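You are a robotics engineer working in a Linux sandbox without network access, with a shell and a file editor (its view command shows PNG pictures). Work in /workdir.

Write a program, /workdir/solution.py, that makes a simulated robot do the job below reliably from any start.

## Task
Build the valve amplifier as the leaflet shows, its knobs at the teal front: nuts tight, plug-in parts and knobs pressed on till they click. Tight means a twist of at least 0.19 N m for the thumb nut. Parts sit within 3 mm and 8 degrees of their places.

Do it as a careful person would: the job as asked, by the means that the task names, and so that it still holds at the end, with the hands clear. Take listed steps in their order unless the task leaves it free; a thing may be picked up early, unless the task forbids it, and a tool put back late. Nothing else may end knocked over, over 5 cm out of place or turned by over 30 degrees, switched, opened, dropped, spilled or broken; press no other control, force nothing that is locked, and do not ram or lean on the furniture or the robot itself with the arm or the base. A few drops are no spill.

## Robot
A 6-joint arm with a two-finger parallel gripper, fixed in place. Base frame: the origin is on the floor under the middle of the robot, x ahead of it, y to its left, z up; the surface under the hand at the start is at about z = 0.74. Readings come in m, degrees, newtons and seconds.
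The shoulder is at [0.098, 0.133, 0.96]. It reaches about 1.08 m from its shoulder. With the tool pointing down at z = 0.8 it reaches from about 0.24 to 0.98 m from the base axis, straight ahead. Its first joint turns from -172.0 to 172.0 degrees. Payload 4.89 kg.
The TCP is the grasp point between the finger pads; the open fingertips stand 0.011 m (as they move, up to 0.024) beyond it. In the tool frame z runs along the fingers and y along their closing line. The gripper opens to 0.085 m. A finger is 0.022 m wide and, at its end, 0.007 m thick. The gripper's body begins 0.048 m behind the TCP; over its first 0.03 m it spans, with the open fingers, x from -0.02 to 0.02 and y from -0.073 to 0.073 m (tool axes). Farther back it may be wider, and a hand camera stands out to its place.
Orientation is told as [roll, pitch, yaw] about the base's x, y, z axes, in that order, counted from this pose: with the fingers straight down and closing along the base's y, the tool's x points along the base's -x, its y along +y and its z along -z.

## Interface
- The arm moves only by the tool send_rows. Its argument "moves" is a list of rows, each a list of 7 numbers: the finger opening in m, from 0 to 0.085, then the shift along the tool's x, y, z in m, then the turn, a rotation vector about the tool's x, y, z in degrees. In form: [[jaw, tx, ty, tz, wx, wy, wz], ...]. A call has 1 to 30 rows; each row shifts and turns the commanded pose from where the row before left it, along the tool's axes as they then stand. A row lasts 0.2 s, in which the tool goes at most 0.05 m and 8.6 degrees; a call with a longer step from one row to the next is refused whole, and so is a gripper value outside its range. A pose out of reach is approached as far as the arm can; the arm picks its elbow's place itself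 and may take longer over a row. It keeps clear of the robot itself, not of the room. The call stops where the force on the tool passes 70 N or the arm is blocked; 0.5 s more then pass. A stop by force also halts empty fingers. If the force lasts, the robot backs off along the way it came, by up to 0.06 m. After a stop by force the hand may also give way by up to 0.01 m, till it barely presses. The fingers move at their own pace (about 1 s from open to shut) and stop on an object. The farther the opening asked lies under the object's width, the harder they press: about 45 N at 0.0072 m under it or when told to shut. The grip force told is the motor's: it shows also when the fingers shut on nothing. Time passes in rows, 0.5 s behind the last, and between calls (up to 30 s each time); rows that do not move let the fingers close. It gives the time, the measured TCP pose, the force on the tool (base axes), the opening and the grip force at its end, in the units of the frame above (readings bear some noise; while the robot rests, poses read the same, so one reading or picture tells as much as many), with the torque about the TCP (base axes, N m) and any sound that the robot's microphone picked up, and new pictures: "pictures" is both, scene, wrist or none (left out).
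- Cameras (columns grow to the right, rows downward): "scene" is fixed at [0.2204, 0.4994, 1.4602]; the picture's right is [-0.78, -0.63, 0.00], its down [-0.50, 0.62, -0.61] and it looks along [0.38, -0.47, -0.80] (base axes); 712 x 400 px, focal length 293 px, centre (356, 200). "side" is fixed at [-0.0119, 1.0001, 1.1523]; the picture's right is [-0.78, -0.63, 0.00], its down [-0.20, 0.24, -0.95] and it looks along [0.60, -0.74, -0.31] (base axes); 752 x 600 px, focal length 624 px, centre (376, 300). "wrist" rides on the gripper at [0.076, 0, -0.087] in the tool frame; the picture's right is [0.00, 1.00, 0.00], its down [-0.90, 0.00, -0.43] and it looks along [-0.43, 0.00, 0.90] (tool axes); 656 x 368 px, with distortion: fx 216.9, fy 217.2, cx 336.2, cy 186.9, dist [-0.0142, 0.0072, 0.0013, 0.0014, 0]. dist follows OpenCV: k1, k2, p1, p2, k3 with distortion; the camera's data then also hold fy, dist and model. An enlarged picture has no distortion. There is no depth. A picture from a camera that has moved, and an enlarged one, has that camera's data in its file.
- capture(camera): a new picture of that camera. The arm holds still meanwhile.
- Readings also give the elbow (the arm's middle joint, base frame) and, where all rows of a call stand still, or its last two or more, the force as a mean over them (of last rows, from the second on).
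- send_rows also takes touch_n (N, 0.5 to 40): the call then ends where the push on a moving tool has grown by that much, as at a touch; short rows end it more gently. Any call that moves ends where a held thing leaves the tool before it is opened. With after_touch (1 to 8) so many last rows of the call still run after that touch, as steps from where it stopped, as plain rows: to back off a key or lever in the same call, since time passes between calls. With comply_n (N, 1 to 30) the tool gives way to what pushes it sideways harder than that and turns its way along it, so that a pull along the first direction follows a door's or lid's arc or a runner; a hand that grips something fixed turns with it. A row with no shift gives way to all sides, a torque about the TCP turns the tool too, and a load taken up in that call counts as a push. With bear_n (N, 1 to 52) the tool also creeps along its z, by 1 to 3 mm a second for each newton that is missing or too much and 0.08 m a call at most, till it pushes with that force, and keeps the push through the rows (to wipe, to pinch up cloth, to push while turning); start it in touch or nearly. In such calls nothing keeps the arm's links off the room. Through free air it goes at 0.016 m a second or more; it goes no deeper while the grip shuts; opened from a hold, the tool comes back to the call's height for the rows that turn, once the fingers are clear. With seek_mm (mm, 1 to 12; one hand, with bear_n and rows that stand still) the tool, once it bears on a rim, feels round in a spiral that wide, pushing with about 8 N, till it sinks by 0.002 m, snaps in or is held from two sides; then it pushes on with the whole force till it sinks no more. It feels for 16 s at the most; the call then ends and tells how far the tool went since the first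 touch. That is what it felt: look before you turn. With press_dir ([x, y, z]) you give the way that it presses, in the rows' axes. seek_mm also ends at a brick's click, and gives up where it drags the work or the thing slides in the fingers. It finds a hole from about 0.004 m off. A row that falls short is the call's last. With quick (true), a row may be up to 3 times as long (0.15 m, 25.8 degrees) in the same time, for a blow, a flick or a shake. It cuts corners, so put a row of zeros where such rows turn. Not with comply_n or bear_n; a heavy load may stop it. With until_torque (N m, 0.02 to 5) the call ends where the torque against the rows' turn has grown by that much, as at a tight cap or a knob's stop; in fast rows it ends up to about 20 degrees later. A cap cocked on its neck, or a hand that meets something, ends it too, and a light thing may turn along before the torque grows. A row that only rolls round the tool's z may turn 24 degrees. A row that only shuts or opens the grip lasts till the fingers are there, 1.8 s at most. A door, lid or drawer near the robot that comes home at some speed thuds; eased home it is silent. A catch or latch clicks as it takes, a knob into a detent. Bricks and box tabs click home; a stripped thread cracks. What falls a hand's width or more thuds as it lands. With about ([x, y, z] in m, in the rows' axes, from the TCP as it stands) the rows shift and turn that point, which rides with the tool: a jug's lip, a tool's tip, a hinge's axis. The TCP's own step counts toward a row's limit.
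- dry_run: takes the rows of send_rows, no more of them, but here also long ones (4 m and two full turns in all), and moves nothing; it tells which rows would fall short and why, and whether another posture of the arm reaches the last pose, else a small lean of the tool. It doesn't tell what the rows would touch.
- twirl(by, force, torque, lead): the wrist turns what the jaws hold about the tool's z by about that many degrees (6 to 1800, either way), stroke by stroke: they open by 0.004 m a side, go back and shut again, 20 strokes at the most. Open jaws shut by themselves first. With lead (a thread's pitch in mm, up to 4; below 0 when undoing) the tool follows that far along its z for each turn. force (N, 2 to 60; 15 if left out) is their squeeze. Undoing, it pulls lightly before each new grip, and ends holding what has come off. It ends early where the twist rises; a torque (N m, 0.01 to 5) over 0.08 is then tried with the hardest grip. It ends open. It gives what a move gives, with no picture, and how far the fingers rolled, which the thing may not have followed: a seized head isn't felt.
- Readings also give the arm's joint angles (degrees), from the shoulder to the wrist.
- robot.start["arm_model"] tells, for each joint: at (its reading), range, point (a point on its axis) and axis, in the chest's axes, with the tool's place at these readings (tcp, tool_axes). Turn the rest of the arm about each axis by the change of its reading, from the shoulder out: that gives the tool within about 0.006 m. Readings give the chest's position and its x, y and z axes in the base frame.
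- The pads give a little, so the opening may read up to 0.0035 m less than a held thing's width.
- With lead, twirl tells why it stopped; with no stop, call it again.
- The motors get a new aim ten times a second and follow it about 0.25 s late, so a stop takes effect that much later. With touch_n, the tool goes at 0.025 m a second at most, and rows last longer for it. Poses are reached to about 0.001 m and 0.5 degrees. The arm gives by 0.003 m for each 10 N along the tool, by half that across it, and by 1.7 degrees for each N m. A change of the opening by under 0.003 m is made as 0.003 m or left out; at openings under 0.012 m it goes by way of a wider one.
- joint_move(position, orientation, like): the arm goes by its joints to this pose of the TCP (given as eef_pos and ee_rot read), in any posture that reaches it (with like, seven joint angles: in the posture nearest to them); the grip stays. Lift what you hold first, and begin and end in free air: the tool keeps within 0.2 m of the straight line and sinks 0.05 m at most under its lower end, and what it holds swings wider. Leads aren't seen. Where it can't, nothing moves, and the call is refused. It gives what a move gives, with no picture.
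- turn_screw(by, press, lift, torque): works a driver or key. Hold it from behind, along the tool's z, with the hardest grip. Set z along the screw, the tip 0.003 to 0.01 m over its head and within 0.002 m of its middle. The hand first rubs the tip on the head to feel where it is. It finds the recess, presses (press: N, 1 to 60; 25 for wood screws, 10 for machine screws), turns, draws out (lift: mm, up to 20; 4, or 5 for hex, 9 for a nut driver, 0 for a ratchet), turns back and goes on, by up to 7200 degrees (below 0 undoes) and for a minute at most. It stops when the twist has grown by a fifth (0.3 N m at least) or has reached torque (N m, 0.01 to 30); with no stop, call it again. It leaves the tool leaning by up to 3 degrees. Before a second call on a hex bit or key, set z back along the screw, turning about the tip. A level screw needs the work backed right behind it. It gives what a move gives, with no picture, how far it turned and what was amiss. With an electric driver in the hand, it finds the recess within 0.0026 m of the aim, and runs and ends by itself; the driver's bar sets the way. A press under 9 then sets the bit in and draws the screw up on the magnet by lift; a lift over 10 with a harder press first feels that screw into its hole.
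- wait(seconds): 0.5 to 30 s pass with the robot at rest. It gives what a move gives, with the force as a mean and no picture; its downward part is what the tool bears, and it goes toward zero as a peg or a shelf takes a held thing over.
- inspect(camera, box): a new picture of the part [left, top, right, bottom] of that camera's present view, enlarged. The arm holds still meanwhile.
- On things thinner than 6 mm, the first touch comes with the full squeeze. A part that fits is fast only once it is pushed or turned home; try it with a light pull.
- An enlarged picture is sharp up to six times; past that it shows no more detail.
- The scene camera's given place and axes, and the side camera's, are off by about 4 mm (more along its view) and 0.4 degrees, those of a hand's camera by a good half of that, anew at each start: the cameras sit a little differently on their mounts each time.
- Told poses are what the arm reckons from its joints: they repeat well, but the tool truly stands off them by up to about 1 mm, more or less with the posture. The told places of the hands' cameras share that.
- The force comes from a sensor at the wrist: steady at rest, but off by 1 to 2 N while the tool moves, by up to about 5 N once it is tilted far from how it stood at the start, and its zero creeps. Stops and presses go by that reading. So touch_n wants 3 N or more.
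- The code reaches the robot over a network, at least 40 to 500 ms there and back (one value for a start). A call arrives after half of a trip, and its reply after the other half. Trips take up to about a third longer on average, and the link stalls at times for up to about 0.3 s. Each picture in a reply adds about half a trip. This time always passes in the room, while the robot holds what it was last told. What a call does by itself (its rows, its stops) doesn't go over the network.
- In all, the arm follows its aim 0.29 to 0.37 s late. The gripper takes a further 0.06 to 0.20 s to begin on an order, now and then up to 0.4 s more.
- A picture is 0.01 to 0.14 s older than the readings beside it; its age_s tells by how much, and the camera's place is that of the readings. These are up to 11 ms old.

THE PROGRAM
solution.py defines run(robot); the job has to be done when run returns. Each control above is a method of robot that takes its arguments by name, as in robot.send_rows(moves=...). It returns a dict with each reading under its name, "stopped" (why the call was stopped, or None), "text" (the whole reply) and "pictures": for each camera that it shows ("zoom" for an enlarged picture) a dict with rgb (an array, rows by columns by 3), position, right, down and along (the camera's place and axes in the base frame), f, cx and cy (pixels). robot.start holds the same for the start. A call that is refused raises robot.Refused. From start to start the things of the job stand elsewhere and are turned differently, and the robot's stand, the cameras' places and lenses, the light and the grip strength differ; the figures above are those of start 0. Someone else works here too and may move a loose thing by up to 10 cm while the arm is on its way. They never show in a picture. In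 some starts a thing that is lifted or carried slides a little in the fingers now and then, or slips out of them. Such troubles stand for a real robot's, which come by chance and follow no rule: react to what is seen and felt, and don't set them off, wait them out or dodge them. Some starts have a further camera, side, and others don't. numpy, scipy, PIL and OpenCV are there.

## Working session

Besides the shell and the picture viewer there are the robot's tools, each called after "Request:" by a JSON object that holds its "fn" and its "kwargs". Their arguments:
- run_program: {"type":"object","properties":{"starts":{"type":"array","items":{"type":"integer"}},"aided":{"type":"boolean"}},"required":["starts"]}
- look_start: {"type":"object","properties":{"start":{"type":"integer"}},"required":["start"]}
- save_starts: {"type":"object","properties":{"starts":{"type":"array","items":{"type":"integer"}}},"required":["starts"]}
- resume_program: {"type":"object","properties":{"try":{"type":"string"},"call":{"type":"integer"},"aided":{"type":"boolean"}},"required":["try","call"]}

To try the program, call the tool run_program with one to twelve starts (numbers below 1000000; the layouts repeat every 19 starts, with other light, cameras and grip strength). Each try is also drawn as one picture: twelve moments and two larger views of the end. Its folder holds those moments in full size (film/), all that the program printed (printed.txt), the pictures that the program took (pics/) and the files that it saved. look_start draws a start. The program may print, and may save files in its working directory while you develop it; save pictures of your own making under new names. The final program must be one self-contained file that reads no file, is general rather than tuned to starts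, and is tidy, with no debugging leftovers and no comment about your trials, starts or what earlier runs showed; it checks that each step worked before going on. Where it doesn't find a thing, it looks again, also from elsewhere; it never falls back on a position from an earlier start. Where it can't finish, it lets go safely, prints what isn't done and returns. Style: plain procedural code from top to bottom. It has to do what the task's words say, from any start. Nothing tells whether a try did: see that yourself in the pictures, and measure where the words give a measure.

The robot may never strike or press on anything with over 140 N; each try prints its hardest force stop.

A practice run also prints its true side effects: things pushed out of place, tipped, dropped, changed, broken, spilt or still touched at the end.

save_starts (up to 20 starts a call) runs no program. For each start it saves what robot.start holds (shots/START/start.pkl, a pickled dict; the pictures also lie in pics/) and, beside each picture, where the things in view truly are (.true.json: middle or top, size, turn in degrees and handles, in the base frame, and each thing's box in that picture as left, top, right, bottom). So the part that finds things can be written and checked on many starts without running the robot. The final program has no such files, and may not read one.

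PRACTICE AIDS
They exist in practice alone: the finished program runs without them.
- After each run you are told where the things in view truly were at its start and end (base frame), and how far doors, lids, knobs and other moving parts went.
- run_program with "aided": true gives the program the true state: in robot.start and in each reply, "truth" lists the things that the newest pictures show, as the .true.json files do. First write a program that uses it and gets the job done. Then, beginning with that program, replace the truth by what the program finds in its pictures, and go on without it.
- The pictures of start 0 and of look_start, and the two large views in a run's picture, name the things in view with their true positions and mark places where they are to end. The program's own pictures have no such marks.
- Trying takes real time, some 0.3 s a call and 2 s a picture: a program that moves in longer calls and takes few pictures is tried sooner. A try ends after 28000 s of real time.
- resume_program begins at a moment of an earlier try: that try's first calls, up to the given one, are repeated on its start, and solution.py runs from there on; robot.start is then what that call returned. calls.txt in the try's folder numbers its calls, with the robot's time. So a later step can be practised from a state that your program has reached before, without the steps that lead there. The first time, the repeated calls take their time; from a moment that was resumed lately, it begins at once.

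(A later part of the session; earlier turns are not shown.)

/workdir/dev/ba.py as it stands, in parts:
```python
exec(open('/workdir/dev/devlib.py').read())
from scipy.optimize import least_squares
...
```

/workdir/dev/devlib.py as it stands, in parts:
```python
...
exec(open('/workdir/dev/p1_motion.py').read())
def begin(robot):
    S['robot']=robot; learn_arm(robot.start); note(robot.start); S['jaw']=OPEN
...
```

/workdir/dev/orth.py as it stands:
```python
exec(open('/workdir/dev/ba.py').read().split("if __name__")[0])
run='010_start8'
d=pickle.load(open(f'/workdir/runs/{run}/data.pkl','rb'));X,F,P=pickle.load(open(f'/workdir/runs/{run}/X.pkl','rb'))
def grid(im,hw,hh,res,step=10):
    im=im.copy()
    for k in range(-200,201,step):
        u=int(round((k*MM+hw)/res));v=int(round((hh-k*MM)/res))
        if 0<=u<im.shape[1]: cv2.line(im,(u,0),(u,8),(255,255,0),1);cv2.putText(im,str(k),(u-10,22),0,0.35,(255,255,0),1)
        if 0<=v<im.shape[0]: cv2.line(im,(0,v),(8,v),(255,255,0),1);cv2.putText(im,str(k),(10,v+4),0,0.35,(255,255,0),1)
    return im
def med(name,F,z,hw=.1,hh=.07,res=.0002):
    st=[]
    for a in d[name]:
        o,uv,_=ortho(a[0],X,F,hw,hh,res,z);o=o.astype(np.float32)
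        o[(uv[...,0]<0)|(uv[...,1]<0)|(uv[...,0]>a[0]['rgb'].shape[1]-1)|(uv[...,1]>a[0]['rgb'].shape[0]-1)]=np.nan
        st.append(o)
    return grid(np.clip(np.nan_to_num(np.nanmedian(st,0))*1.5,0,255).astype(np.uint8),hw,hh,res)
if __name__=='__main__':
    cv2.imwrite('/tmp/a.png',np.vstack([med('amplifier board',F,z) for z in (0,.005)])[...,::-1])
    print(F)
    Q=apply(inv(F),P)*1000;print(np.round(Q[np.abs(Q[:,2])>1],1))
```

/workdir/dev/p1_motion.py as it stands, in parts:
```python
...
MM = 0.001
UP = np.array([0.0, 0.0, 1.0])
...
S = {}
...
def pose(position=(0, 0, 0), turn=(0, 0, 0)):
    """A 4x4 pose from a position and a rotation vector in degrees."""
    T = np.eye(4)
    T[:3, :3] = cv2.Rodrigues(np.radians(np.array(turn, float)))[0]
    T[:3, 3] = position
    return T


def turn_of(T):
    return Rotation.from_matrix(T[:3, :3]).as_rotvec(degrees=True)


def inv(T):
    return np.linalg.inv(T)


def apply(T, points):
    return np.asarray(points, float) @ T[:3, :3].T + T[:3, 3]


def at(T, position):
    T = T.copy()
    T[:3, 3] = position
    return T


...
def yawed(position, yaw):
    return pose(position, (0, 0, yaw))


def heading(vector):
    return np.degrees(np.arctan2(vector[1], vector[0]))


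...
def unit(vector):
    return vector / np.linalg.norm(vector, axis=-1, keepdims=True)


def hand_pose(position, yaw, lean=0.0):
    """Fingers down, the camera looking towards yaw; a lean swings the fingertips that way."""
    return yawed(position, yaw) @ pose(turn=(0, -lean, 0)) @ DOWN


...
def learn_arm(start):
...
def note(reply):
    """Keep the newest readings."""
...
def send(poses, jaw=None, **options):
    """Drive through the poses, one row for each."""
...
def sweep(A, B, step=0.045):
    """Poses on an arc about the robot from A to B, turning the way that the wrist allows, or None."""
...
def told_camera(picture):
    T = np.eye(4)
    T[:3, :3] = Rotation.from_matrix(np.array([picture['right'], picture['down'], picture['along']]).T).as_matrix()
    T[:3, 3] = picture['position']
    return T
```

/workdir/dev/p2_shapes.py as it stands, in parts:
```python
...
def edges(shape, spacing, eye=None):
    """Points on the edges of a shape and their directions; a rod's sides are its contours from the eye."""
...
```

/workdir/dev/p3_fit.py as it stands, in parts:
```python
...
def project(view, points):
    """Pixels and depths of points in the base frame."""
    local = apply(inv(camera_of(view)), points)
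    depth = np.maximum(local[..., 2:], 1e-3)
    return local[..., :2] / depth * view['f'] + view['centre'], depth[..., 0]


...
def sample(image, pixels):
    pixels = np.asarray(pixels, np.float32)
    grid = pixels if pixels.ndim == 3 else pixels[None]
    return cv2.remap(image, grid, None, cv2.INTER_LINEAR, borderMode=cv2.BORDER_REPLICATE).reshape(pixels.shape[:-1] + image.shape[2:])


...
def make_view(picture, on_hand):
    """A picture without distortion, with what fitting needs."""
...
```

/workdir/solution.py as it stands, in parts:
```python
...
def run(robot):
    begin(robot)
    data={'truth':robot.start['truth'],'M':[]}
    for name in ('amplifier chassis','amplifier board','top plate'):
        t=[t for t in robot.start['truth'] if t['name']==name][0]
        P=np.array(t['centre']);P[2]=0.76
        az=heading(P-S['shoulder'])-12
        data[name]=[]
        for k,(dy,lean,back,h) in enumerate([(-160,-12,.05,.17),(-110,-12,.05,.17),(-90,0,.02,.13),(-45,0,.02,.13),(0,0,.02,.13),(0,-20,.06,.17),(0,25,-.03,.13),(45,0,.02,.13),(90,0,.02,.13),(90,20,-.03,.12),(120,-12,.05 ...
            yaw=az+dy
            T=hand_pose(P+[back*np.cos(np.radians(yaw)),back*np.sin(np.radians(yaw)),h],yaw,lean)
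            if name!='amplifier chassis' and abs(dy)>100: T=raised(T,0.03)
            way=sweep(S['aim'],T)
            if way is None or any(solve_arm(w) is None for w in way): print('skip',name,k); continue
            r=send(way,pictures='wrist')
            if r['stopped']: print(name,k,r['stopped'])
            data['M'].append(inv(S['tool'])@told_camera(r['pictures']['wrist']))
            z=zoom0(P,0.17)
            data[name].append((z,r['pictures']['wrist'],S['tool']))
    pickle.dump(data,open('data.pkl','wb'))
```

View /tmp/a.png

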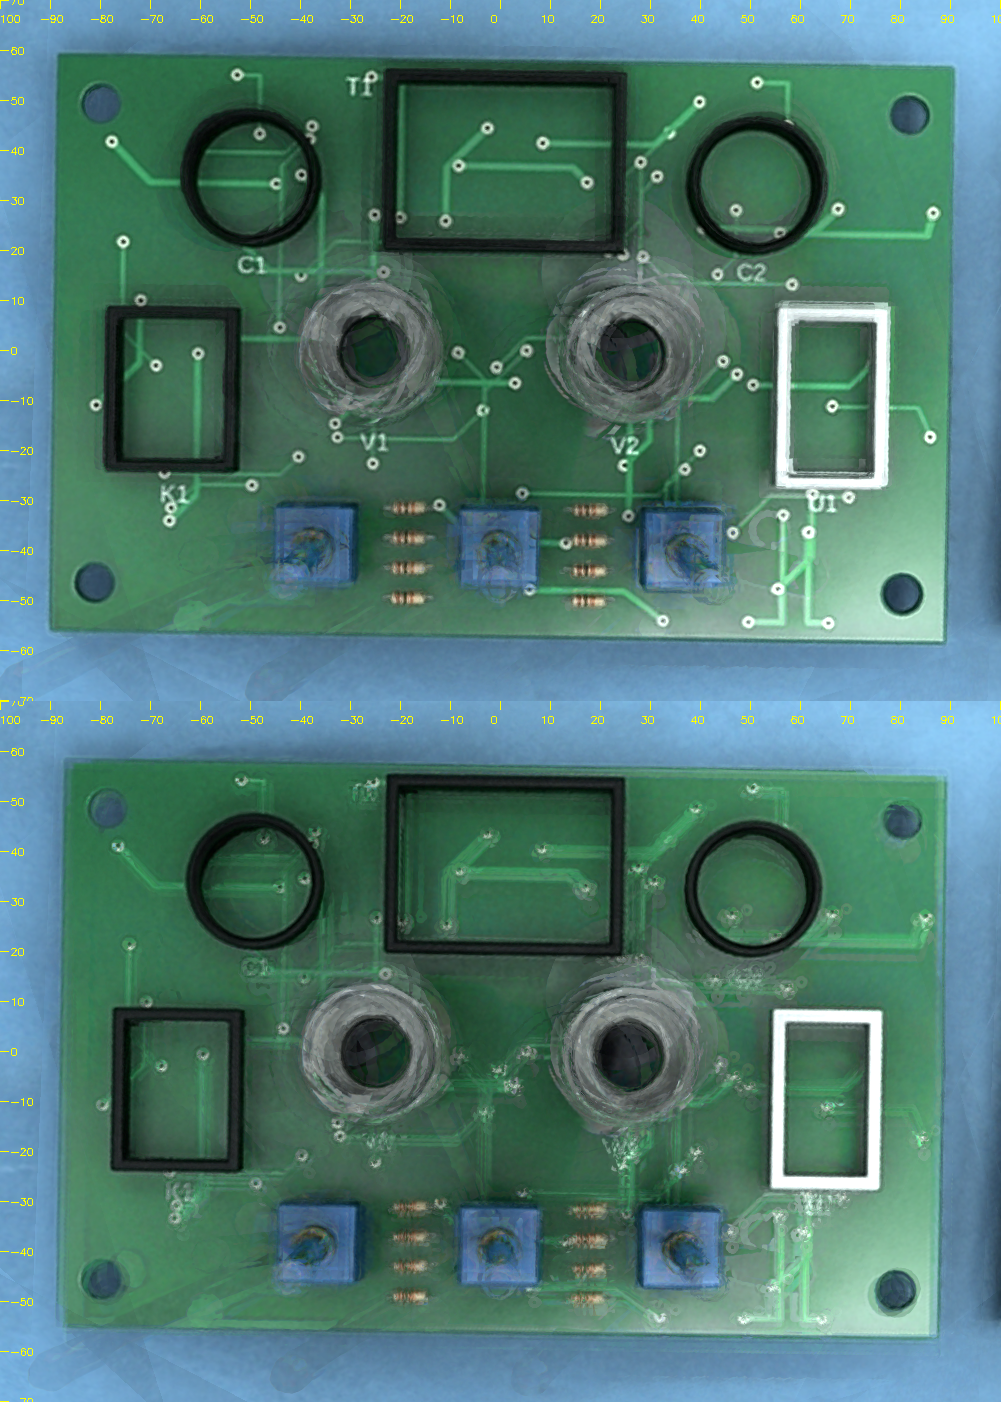

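```bash
cd /workdir; cat > dev/m1.py <<'EOF'
exec(open('/workdir/dev/devlib.py').read())
def load(run):
    d=pickle.load(open(f'/workdir/runs/{run}/data.pkl','rb'));X,F,P=pickle.load(open(f'/workdir/runs/{run}/X.pkl','rb'))
    s=pickle.load(open('/workdir/shots/8/start.pkl','rb'));learn_arm(s);note(s);S['twist']=X
    return d,F,{k:[make_view(a[0],True) for a in d[k]] for k in ('amplifier board','amplifier chassis','top plate')}
def strength(views,T,p,w):
    out=[]
    for v in views:
        P=apply(T,p);uv=project(v,P)[0];al=unit(project(v,P+1e-4*(w@T[:3,:3].T))[0]-uv);n=al[:,::-1]*(1,-1)
        g=np.linalg.norm(sample(v['smooth'],uv+.5*n)-sample(v['smooth'],uv-.5*n),axis=1)
        ok=np.all((uv>2)&(uv<[650,365]),1)
        out.append(np.sqrt(g[ok]))
    return np.concatenate(out).mean()
def peaks(views,T,mk,As,Zs,n=5):
    M=np.array([[strength(views,T,*edges(np.array([mk(a,z)]),.002)) for a in As] for z in Zs])
    pk=(M==ndimage.maximum_filter(M,5));I=np.argwhere(pk);I=I[np.argsort(-M[pk])][:n]
    return [(round(float(As[j]),1),round(float(Zs[i]),1),round(float(M[i,j]),2)) for i,j in I]
def centre(views,T,pr):
    b=max((strength(views,T,*edges(np.array([pr])+[0,dx*MM,dy*MM,0,0,0,0],.002)),round(dx,1),round(dy,1)) for dx in np.arange(-1.2,1.21,.2) for dy in np.arange(-1.2,1.21,.2))
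    return np.round([pr[1]*1000+b[1],pr[2]*1000+b[2],b[0]],2)
if __name__=='__main__':
    d,F,V=load('010_start8');vs=V['amplifier board']
    B=np.array([box(0,0,-1,-1,180,116)]+[rod(x,y,-.5,-.5,7.8) for x in(-81,81) for y in(-48,48)])
    T,sc=fit(B,F,vs,[9,9,0,0,0,3]);print(sc,T[:3,3],turn_of(T))
    ar=np.arange
    print('outline',peaks(vs,T,lambda a,z:box(0,0,z,z,180+a,116+a),ar(-2,2,.25),ar(-4,2,.25),3))
    print('hole',peaks(vs,T,lambda a,z:rod(81,-48,z,z,a),ar(6,10,.2),ar(-4,2,.25),3))
    print('C',peaks(vs,T,lambda a,z:rod(50,33.5,z,z,a),ar(20,30,.25),ar(-1,8,.5)))
    print('T',peaks(vs,T,lambda a,z:box(0,37.5,z,z,42+a,30+a),ar(-1,8,.25),ar(-1,8,.5)))
    print('K',peaks(vs,T,lambda a,z:box(-65,-8,z,z,20+a,27+a),ar(-1,8,.25),ar(-1,8,.5)))
    print('U',peaks(vs,T,lambda a,z:box(65,-8.5,z,z,16+a,30+a),ar(-1,8,.25),ar(-1,8,.5)))
    print('V',peaks(vs,T,lambda a,z:rod(26,0,z,z,a),ar(10,30,.5),ar(-1,30,.5),8))
    print('pot',peaks(vs,T,lambda a,z:box(0,-39,z,z,a,a),ar(14,18,.25),ar(-1,12,.5)))
    print('shaft',peaks(vs,T,lambda a,z:rod(0,-39,z,z,a),ar(3,8,.25),ar(44,54,.5)))
    for pr in (rod(50,33.5,5,5,27),rod(-50,33.5,5,5,27),box(0,37.5,5,5,47.6,35.6),box(-65,-8,5,5,25.6,32.6),box(65,-8.5,5,5,21.6,35.6),box(0,-39,9,9,16,16),box(36,-39,9,9,16,16),box(-36,-39,9,9,16,16),rod(81,48,-.5,-.5,7.8),rod(-81,-48,-.5,-.5,7.8)): print(centre(vs,T,pr),end=' ')
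EOF
time python3 dev/m1.py
```

```text
0.949268 [0.722 0.46  0.757] [  0.      0.    -85.788]
outline [(-0.5, -0.5, 1.06)]
hole [(8.4, -0.5, 1.45)]
C [(22.0, 0.5, 1.22), (28.0, 1.0, 1.17), (24.2, 7.0, 1.13), (26.0, 5.5, 1.07), (27.0, 4.5, 1.07)]
T [(0.2, 0.5, 1.16), (6.8, 2.0, 1.13), (0.8, 4.5, 1.06), (2.0, 7.5, 0.93), (3.8, 7.0, 0.92)]
K [(5.0, 5.5, 0.97), (7.2, 3.0, 0.97), (3.8, 7.0, 0.97), (1.0, 5.5, 0.94), (-0.8, 1.5, 0.92)]
U [(0.8, 5.0, 1.61), (5.5, 5.0, 1.54), (3.5, 2.0, 1.41), (1.5, -0.5, 1.22)]
V [(24.5, 20.5, 1.2), (27.0, 16.5, 1.1), (25.0, 12.0, 1.07), (25.5, 1.5, 1.04), (13.5, 0.5, 0.99), (14.0, 4.5, 0.98), (25.5, 6.0, 0.98), (13.0, 7.5, 0.95)]
pot [(15.5, 9.5, 1.11), (16.0, 1.5, 0.94)]
shaft [(4.2, 49.5, 1.2), (4.8, 46.5, 1.12), (5.8, 48.0, 1.09)]
[49.8  32.7   1.21] [-49.8   32.9    1.11] [ 0.2  36.9   1.29] [-65.    -9.     1.28] [65.2  -9.1   1.72] [  0.   -39.2    1.07] [ 36.4  -39.2    1.08] [-36.2 -39.2   1. ] [81.2  47.8   1.04] [-81.   -48.2    0.98] 
real	0m8.659s
user	0m8.084s
sys	0m0.210s
```

```bash
cd /workdir; cat > dev/m2.py <<'EOF'
exec(open('/workdir/dev/m1.py').read().split("if __name__")[0])
d,F,V=load('010_start8');vs=V['amplifier board'];ar=np.arange
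B=np.array([box(0,0,-.5,-.5,179.6,115.6)]+[rod(x,y,-.5,-.5,8.2) for x in(-81,81) for y in(-48,48)])
T,sc=fit(B,F,vs,[9,9,0,0,0,3]);print(T[:3,3]*1000)
print('C',peaks(vs,T,lambda a,z:rod(50,33,z,z,a),ar(20,30,.25),ar(-1,8,.5)))
print('T',peaks(vs,T,lambda a,z:box(0,37,z,z,42+a,30+a),ar(-1,8,.25),ar(-1,8,.5)))
print('K',peaks(vs,T,lambda a,z:box(-65,-9,z,z,20+a,27+a),ar(-1,8,.25),ar(-1,8,.5)))
print('U',peaks(vs,T,lambda a,z:box(65,-9,z,z,16+a,30+a),ar(-1,8,.25),ar(-1,8,.5)))
print([centre(vs,T,rod(x,0,20.5,20.5,24.5)) for x in (-26,26)],[centre(vs,T,rod(x,-39,49.5,49.5,4.2)) for x in (-36,0,36)])
t=d['truth'][0];vs=V['amplifier chassis']
T=yawed([*t['centre'][:2],0.74],t['yaw'])@pose((0,.0015,0))
print('top',peaks(vs,T,lambda a,z:box(0,0,z,z,190+a,124+a),ar(-3,3,.5),ar(-1,20,.5),4))
Tc=T
t=d['truth'][2];vp=V['top plate']
Tp,sc=fit(np.array([box(0,0,15.5,15.5,190,124)]),yawed([*t['centre'][:2],0.74],t['yaw']),vp,[9,9,2,0,0,3]);print(sc,Tp[:3,3]*1000)
exec(open('/workdir/dev/orth.py').read().split("if __name__")[0].replace("d=pickle","#")); X=S['twist']
exec(open('/workdir/dev/devlib.py').read().split("def begin")[1].split('\n',2)[2].split('for _f')[0])
cv2.imwrite('/tmp/a.png',np.hstack([med('amplifier chassis',Tc,.014,res=.00025),med('top plate',Tp,.016,res=.00025)])[...,::-1])
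EOF
time python3 dev/m2.py 2>&1 | grep -v -i warn
```

```text
[722.476 459.897 756.782]
C [(22.0, 1.0, 1.32), (27.5, 4.5, 1.23), (27.8, 2.0, 1.23), (23.5, 7.5, 1.14)]
T [(6.0, 5.0, 1.28), (0.2, 1.0, 1.22), (0.5, 5.0, 1.1), (3.0, 7.5, 0.82), (3.2, -1.0, 0.77)]
K [(5.8, 5.0, 1.29), (6.5, 2.0, 1.21), (0.2, 1.0, 1.13), (0.8, 5.5, 1.11)]
U [(0.8, 5.5, 1.81), (5.5, 5.5, 1.72), (3.5, 1.5, 1.33), (5.2, -0.5, 1.24)]
[array([-24.8 ,   0.2 ,   1.17]), array([25.  , -1.2 ,  1.32])] [array([-35.8 , -39.  ,   1.05]), array([  0.2, -39. ,   1.2]), array([ 36.2 , -39.2 ,   1.25])]
top [(-3.0, 17.5, 1.24), (-1.0, 15.5, 1.21), (-3.0, 3.5, 0.41), (-3.0, 0.0, 0.4)]
0.9853209 [735.329 253.875 741.803]
Traceback (most recent call last):
  File "/workdir/dev/m2.py", line 16, in <module>
    exec(open('/workdir/dev/orth.py').read().split("if __name__")[0].replace("d=pickle","#")); X=S['twist']
    ~~~~^^^^^^^^^^^^^^^^^^^^^^^^^^^^^^^^^^^^^^^^^^^^^^^^^^^^^^^^^^^^^^^^^^^^^^^^^^^^^^^^^^^^^
  File "<string>", line 1
    exec(open('/workdir/dev/ba.py').read().split("
                                                 ^
SyntaxError: unterminated string literal (detected at line 1)
real	0m5.774s
user	0m5.203s
sys	0m0.180s
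```

```bash
cd /workdir; cat >> dev/devlib.py <<'EOF'
def ortho_med(views,F,z,hw=.1,hh=.07,res=.0002,step=10,gain=1.5):
    xs=np.arange(-hw,hw+1e-9,res);ys=-np.arange(-hh,hh+1e-9,res)
    g=apply(F,np.stack(list(np.meshgrid(xs,ys))+[np.full((len(ys),len(xs)),z)],-1));st=[]
    for v in views:
        uv=project(v,g)[0];o=sample(v['rgb'],uv).astype(np.float32)
        o[np.any((uv<0)|(uv>np.array(v['rgb'].shape[1::-1])-1),-1)]=np.nan;st.append(o)
    im=np.clip(np.nan_to_num(np.nanmedian(st,0))*gain,0,255).astype(np.uint8)[...,::-1].copy()
    for k in range(-400,401,step):
        u=int(round((k*MM+hw)/res));v=int(round((hh-k*MM)/res))
        if 0<=u<im.shape[1]: cv2.line(im,(u,0),(u,8),(0,255,255),1);cv2.putText(im,str(k),(u-10,22),0,0.35,(0,255,255),1)
        if 0<=v<im.shape[0]: cv2.line(im,(0,v),(8,v),(0,255,255),1);cv2.putText(im,str(k),(10,v+4),0,0.35,(0,255,255),1)
    return im
EOF
cat > dev/m2.py <<'EOF'
exec(open('/workdir/dev/m1.py').read().split("if __name__")[0])
d,F,V=load('010_start8');vs=V['amplifier board'];ar=np.arange
B=np.array([box(0,0,-.5,-.5,179.6,115.6)]+[rod(x,y,-.5,-.5,8.2) for x in(-81,81) for y in(-48,48)])
T,sc=fit(B,F,vs,[9,9,0,0,0,3])
print('V',peaks(vs,T,lambda a,z:rod(25,-1,z,z,a),ar(10,30,.25),ar(-1,30,.5),8))
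print([centre(vs,T,rod(x,-1,20.5,20.5,24.5)) for x in (-25,25)])
t=d['truth'][0];vs=V['amplifier chassis']
Tc,sc=fit(np.array([box(0,0,15.5,15.5,189,123)]),yawed([*t['centre'][:2],0.74],t['yaw'])@pose((0,.0015,0)),vs,[9,9,2,0,0,3]);print(sc,Tc[:3,3]*1000)
t=d['truth'][2];vp=V['top plate']
Tp,sc=fit(np.array([box(0,0,0,0,190,124)]),yawed([*t['centre'][:2],0.757],t['yaw']),vp,[9,9,2,0,0,3]);print(sc,Tp[:3,3]*1000)
cv2.imwrite('/tmp/a.png',np.hstack([ortho_med(vs,Tc,.0155,res=.00025),ortho_med(vp,Tp,0,res=.00025,gain=2)]))
EOF
time python3 dev/m2.py 2>&1 | grep -v -i warn
```

```text
V [(26.8, 20.5, 1.5), (14.2, 9.0, 1.46), (24.5, 22.0, 1.34), (24.5, 18.5, 1.26), (26.8, 10.5, 1.13), (14.0, 1.5, 1.1), (15.5, 1.0, 1.1), (14.8, 1.5, 1.1)]
[array([-24.2,   0. ,   1.2]), array([25.  , -1.2 ,  1.32])]
0.85548633 [558.79  290.247 740.272]
0.985374 [735.329 253.877 757.303]
real	0m9.103s
user	0m7.763s
sys	0m0.735s
```

View /tmp/a.png

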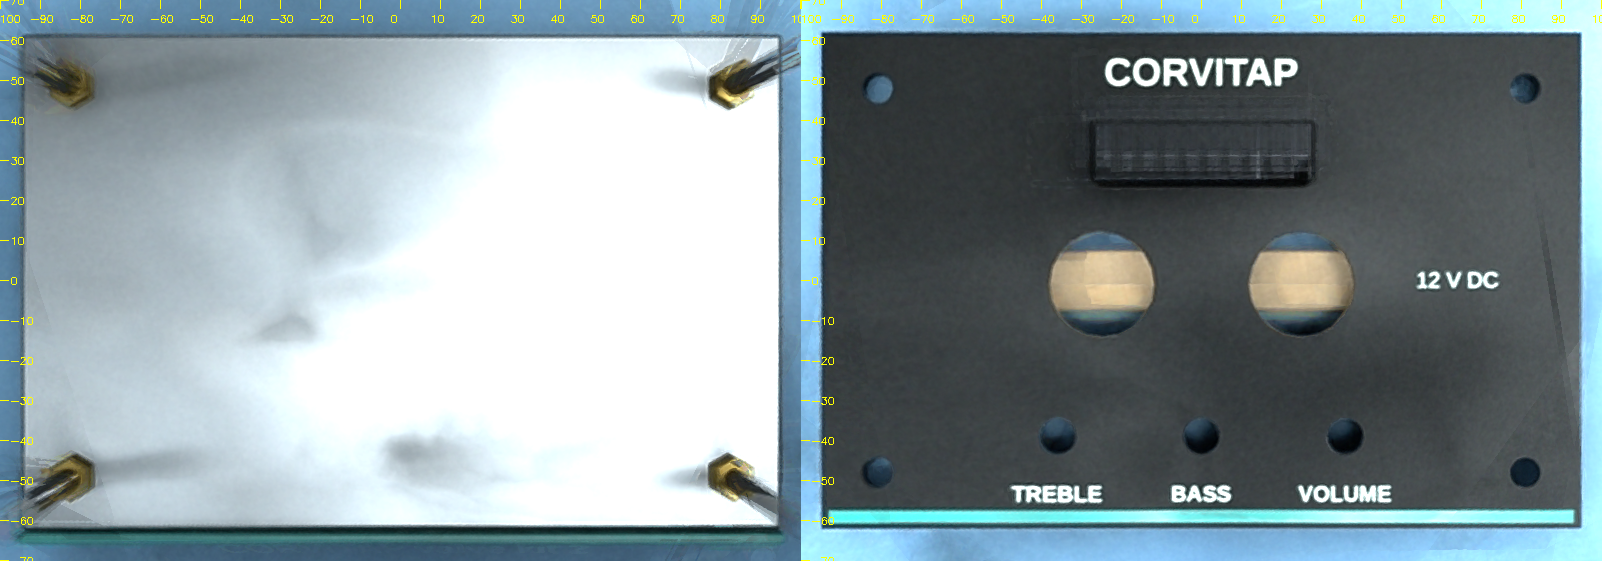

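```bash
cd /workdir; cat > dev/m3.py <<'EOF'
exec(open('/workdir/dev/m2.py').read().split("cv2.imwrite")[0].replace("print('V'","#").replace("print([","#"))
print('hex',peaks(vs,Tc,lambda a,z:rod(81,48,z,z,a),ar(5,14,.25),ar(14,26,.5),4))
print('stud',peaks(vs,Tc,lambda a,z:rod(-81,48,z,z,a),ar(2,8,.25),ar(52,74,.5),6))
print([centre(vs,Tc,rod(x,y,71,71,4)) for x in (-81,81) for y in (-48,48)])
print('top',peaks(vs,Tc,lambda a,z:box(0,0,z,z,190+a,124+a),ar(-3,3,.25),ar(-1,20,.5),4))
print('plate',peaks(vp,Tp,lambda a,z:box(0,0,z,z,190+a,124+a),ar(-2,2,.25),ar(-4,2,.25),3))
for x,y,r in ((81,48,8),(0,-39,9),(25,-1,26)): print('hole',peaks(vp,Tp,lambda a,z:rod(x,y,z,z,a),ar(r-2,r+2,.2),ar(-4,2,.25),2),centre(vp,Tp,rod(x,y,0,0,r)))
print('handle',peaks(vp,Tp,lambda a,z:box(0,32,z,z,56+a,16+a),ar(-4,3,.5),ar(-1,22,.5),4))
print('teal',peaks(vp,Tp,lambda a,z:box(0,-59,z,z,186,a),ar(1,6,.25),ar(-1,2,.25),2),centre(vp,Tp,box(0,-59,0,0,186,3)))
def crop(v,P,h=45,k=4):
    u,w=project(v,np.array(P))[0];return cv2.resize(cv2.getRectSubPix(v['rgb'],(2*h,2*h),(float(u),float(w))),None,fx=k,fy=k,interpolation=cv2.INTER_CUBIC)
vb=V['amplifier board']
im=np.vstack([np.hstack([crop(vs[k],apply(Tc,[x,y,.045])) for k,x,y in ((5,.081,-.048),(0,-.081,.048),(4,.081,.048))]),np.hstack([crop(vb[k],apply(T,p)) for k,p in ((0,[.025,0,.01]),(5,[.025,0,.01]),(0,[.036,-.039,.03]))])])
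cv2.imwrite('/tmp/a.png',np.clip(im[...,::-1]*1.3,0,255))
EOF
time python3 dev/m3.py 2>&1 | grep -v -i warn
```

```text
0.85548633 [558.79  290.247 740.272]
0.985374 [735.329 253.877 757.303]
hex [(9.2, 17.0, 1.36), (6.5, 25.5, 1.25), (9.2, 22.0, 1.23), (8.2, 21.0, 1.15)]
stud [(3.0, 59.5, 1.01), (6.2, 55.0, 0.99), (2.2, 60.0, 0.99), (2.0, 62.5, 0.97), (2.5, 52.0, 0.96), (6.2, 58.5, 0.94)]
[array([-80.8 , -48.4 ,   1.03]), array([-80.4,  48. ,   0.8]), array([ 81.4, -48.4,   1. ]), array([81.4 , 47.6 ,  1.16])]
top [(-1.5, 16.5, 1.44), (0.8, 12.0, 1.25), (1.0, 19.5, 0.73), (-0.5, 0.0, 0.43)]
plate [(-0.2, 0.2, 1.65)]
hole [(7.2, 0.0, 0.93)] [81.   48.    0.84]
hole [(8.8, 0.2, 1.0)] [  0.  -38.8   1. ]
hole [(26.0, 0.0, 1.04)] [25.   -1.    1.04]
handle [(-1.0, 16.0, 1.02), (-2.5, 18.0, 0.98), (-2.5, 1.5, 0.91), (1.0, 0.0, 0.84)]
teal [(3.2, 0.2, 1.8), (4.5, 1.8, 1.37)] [  0.   -59.     1.77]
real	0m10.336s
user	0m8.830s
sys	0m0.227s
```

View /tmp/a.png

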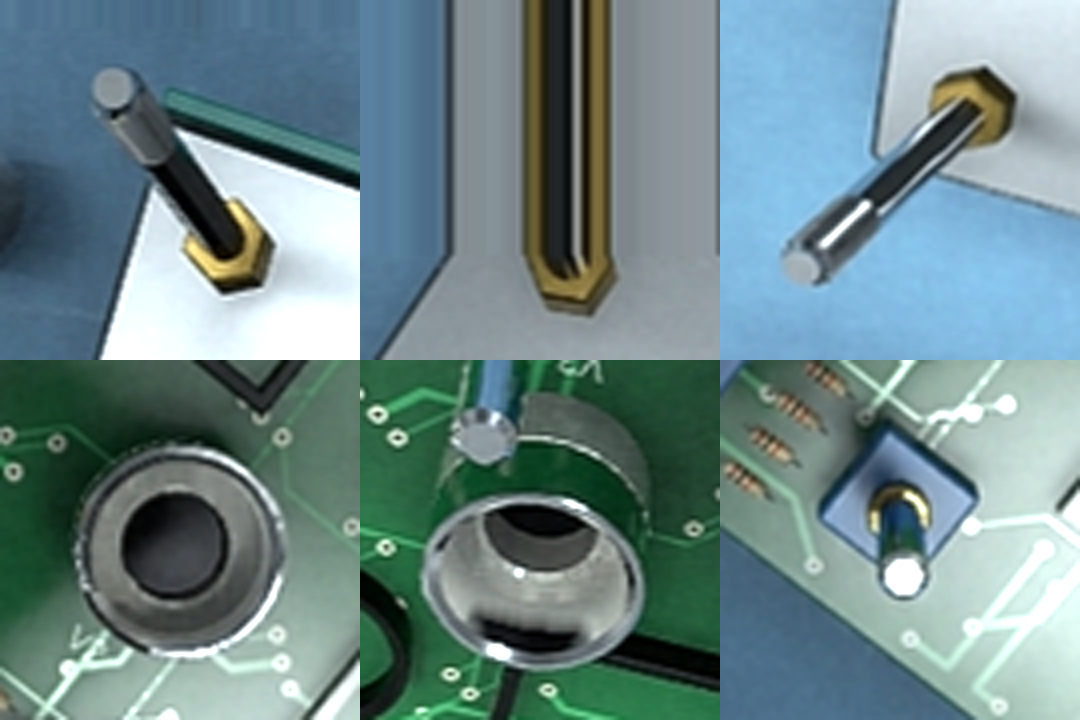

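```bash
cd /workdir
cat > /tmp/l.py <<'EOF'
exec(open('/workdir/dev/devlib.py').read())
import json
from scipy.optimize import least_squares
c=json.load(open('/workdir/runs/003_start6/pics/001_zoom.json'));C=told_camera(c)
uv=np.array([(234,386),(593,308),(557,16),(126,87)])
def f(x):
    T=yawed([x[0],x[1],.742],x[2])@pose(turn=(x[3],0,0));P=apply(inv(C)@T,[[-x[4]/2,0,0],[x[4]/2,0,0],[x[4]/2,x[5],0],[-x[4]/2,x[5],0]])
    return (P[:,:2]/P[:,2:]*c['f']+[c['cx'],c['cy']]-uv).ravel()
r=least_squares(f,[.85,.45,-90,60,.36,.26]);print(r.x,r.fun)
import glob
for i in range(19):
    th={}
    for f in glob.glob(f'/workdir/shots/{i}/pics/*.true.json'):
        for t in json.load(open(f))['things']: th[(t['name'],tuple(t['centre']))]=t
    c=np.mean([k[1] for k in th if k[0] in('amplifier board','top plate','amplifier chassis')],0)
    b=[k[1] for k in th if k[0]=='top plate'][0]
    print(i,round(max(np.linalg.norm((k[1]-c)[:2]) for k in th),2),round(max(np.linalg.norm((k[1]-np.array(b))[:2]) for k in th),2),end=' | ')
EOF
python3 /tmp/l.py
cat >> dev/devlib.py <<'EOF'
def tile_pose(az,radius,table=0.74):
    out=np.array([np.cos(np.radians(az)),np.sin(np.radians(az)),0])
    lean=20 if radius>0.85 else 0
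    ahead=0.2 if lean else 0.06
    T=hand_pose((0,0,0),az,lean)
    return at(T,S['shoulder']*[1,1,0]+(radius-ahead)*out+(table+0.37)*UP-T[:3,:3]@S['mount'][:3,3])
EOF
cat > solution.py <<'EOF'
exec(open('/workdir/dev/devlib.py').read())
def run(robot):
    begin(robot)
    tr=robot.start['truth']
    data={'truth':tr,'start':robot.start,'wide':[],'tiles':[]}
    az=heading(S['tool'][:3,3]-S['shoulder'])
    c=np.mean([t['centre'] for t in tr if t['name'] in('amplifier board','top plate','amplifier chassis')],0)
    for a in (az,heading(c-S['shoulder'])):
        out=np.array([np.cos(np.radians(a)),np.sin(np.radians(a)),0])
        r=send(sweep(S['aim'],hand_pose(S['shoulder']*[1,1,0]+0.62*out+1.12*UP,a,15)),pictures='wrist')
        data['wide'].append(r['pictures']['wrist'])
    a0=heading(c-S['shoulder'])
    for k,(radius,n) in enumerate(((0.38,1),(0.58,1.5),(0.78,1.5),(0.98,1))):
        for j in np.arange(-n,n+.1)[::(-1)**k]:
            a=a0+np.degrees(j*0.3/radius)
            r=send(sweep(S['aim'],tile_pose(a,radius)))
            if r['stopped']: print(radius,j,r['stopped'])
            data['tiles'].append(robot.inspect(camera='wrist',box=[172,20,500,204])['pictures']['zoom'])
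    pickle.dump(data,open('data.pkl','wb'))
EOF
```

```text
[  0.893   0.45  -90.936  59.851   0.429   0.307] [ 0.019  0.504 -0.183 -0.498  0.14   0.483 -0.002 -0.479]
0 0.44 0.43 | 1 0.36 0.4 | 2 0.34 0.42 | 3 0.36 0.41 | 4 0.46 0.45 | 5 0.39 0.44 | 6 0.38 0.45 | 7 0.41 0.42 | 8 0.36 0.45 | 9 0.34 0.45 | 10 0.37 0.39 | 11 0.37 0.43 | 12 0.34 0.39 | 13 0.4 0.49 | 14 0.4 0.48 | 15 0.38 0.51 | 16 0.4 0.51 | 17 0.43 0.5 | 18 0.41 0.43 | 
```

```bash
cd /workdir; ls; ls dev runs; cat solution.py
```

```text
dev
pics
runs
shots
solution.py
start0
dev:
__pycache__
ba.py
devlib.py
lib0.py
m1.py
m2.py
m3.py
mont.py
orth.py
p1_motion.py
p2_shapes.py
p3_fit.py

runs:
002_start6
003_start6
004_start6
005_start6
006_start6
007_start4
008_start8
009_start4
009_start6
009_start8
010_start5
010_start8
exec(open('/workdir/dev/devlib.py').read())
def run(robot):
    begin(robot)
    tr=robot.start['truth']
    data={'truth':tr,'start':robot.start,'wide':[],'tiles':[]}
    az=heading(S['tool'][:3,3]-S['shoulder'])
    c=np.mean([t['centre'] for t in tr if t['name'] in('amplifier board','top plate','amplifier chassis')],0)
    for a in (az,heading(c-S['shoulder'])):
        out=np.array([np.cos(np.radians(a)),np.sin(np.radians(a)),0])
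        r=send(sweep(S['aim'],hand_pose(S['shoulder']*[1,1,0]+0.62*out+1.12*UP,a,15)),pictures='wrist')
        data['wide'].append(r['pictures']['wrist'])
    a0=heading(c-S['shoulder'])
    for k,(radius,n) in enumerate(((0.38,1),(0.58,1.5),(0.78,1.5),(0.98,1))):
        for j in np.arange(-n,n+.1)[::(-1)**k]:
            a=a0+np.degrees(j*0.3/radius)
            r=send(sweep(S['aim'],tile_pose(a,radius)))
            if r['stopped']: print(radius,j,r['stopped'])
            data['tiles'].append(robot.inspect(camera='wrist',box=[172,20,500,204])['pictures']['zoom'])
    pickle.dump(data,open('data.pkl','wb'))
```

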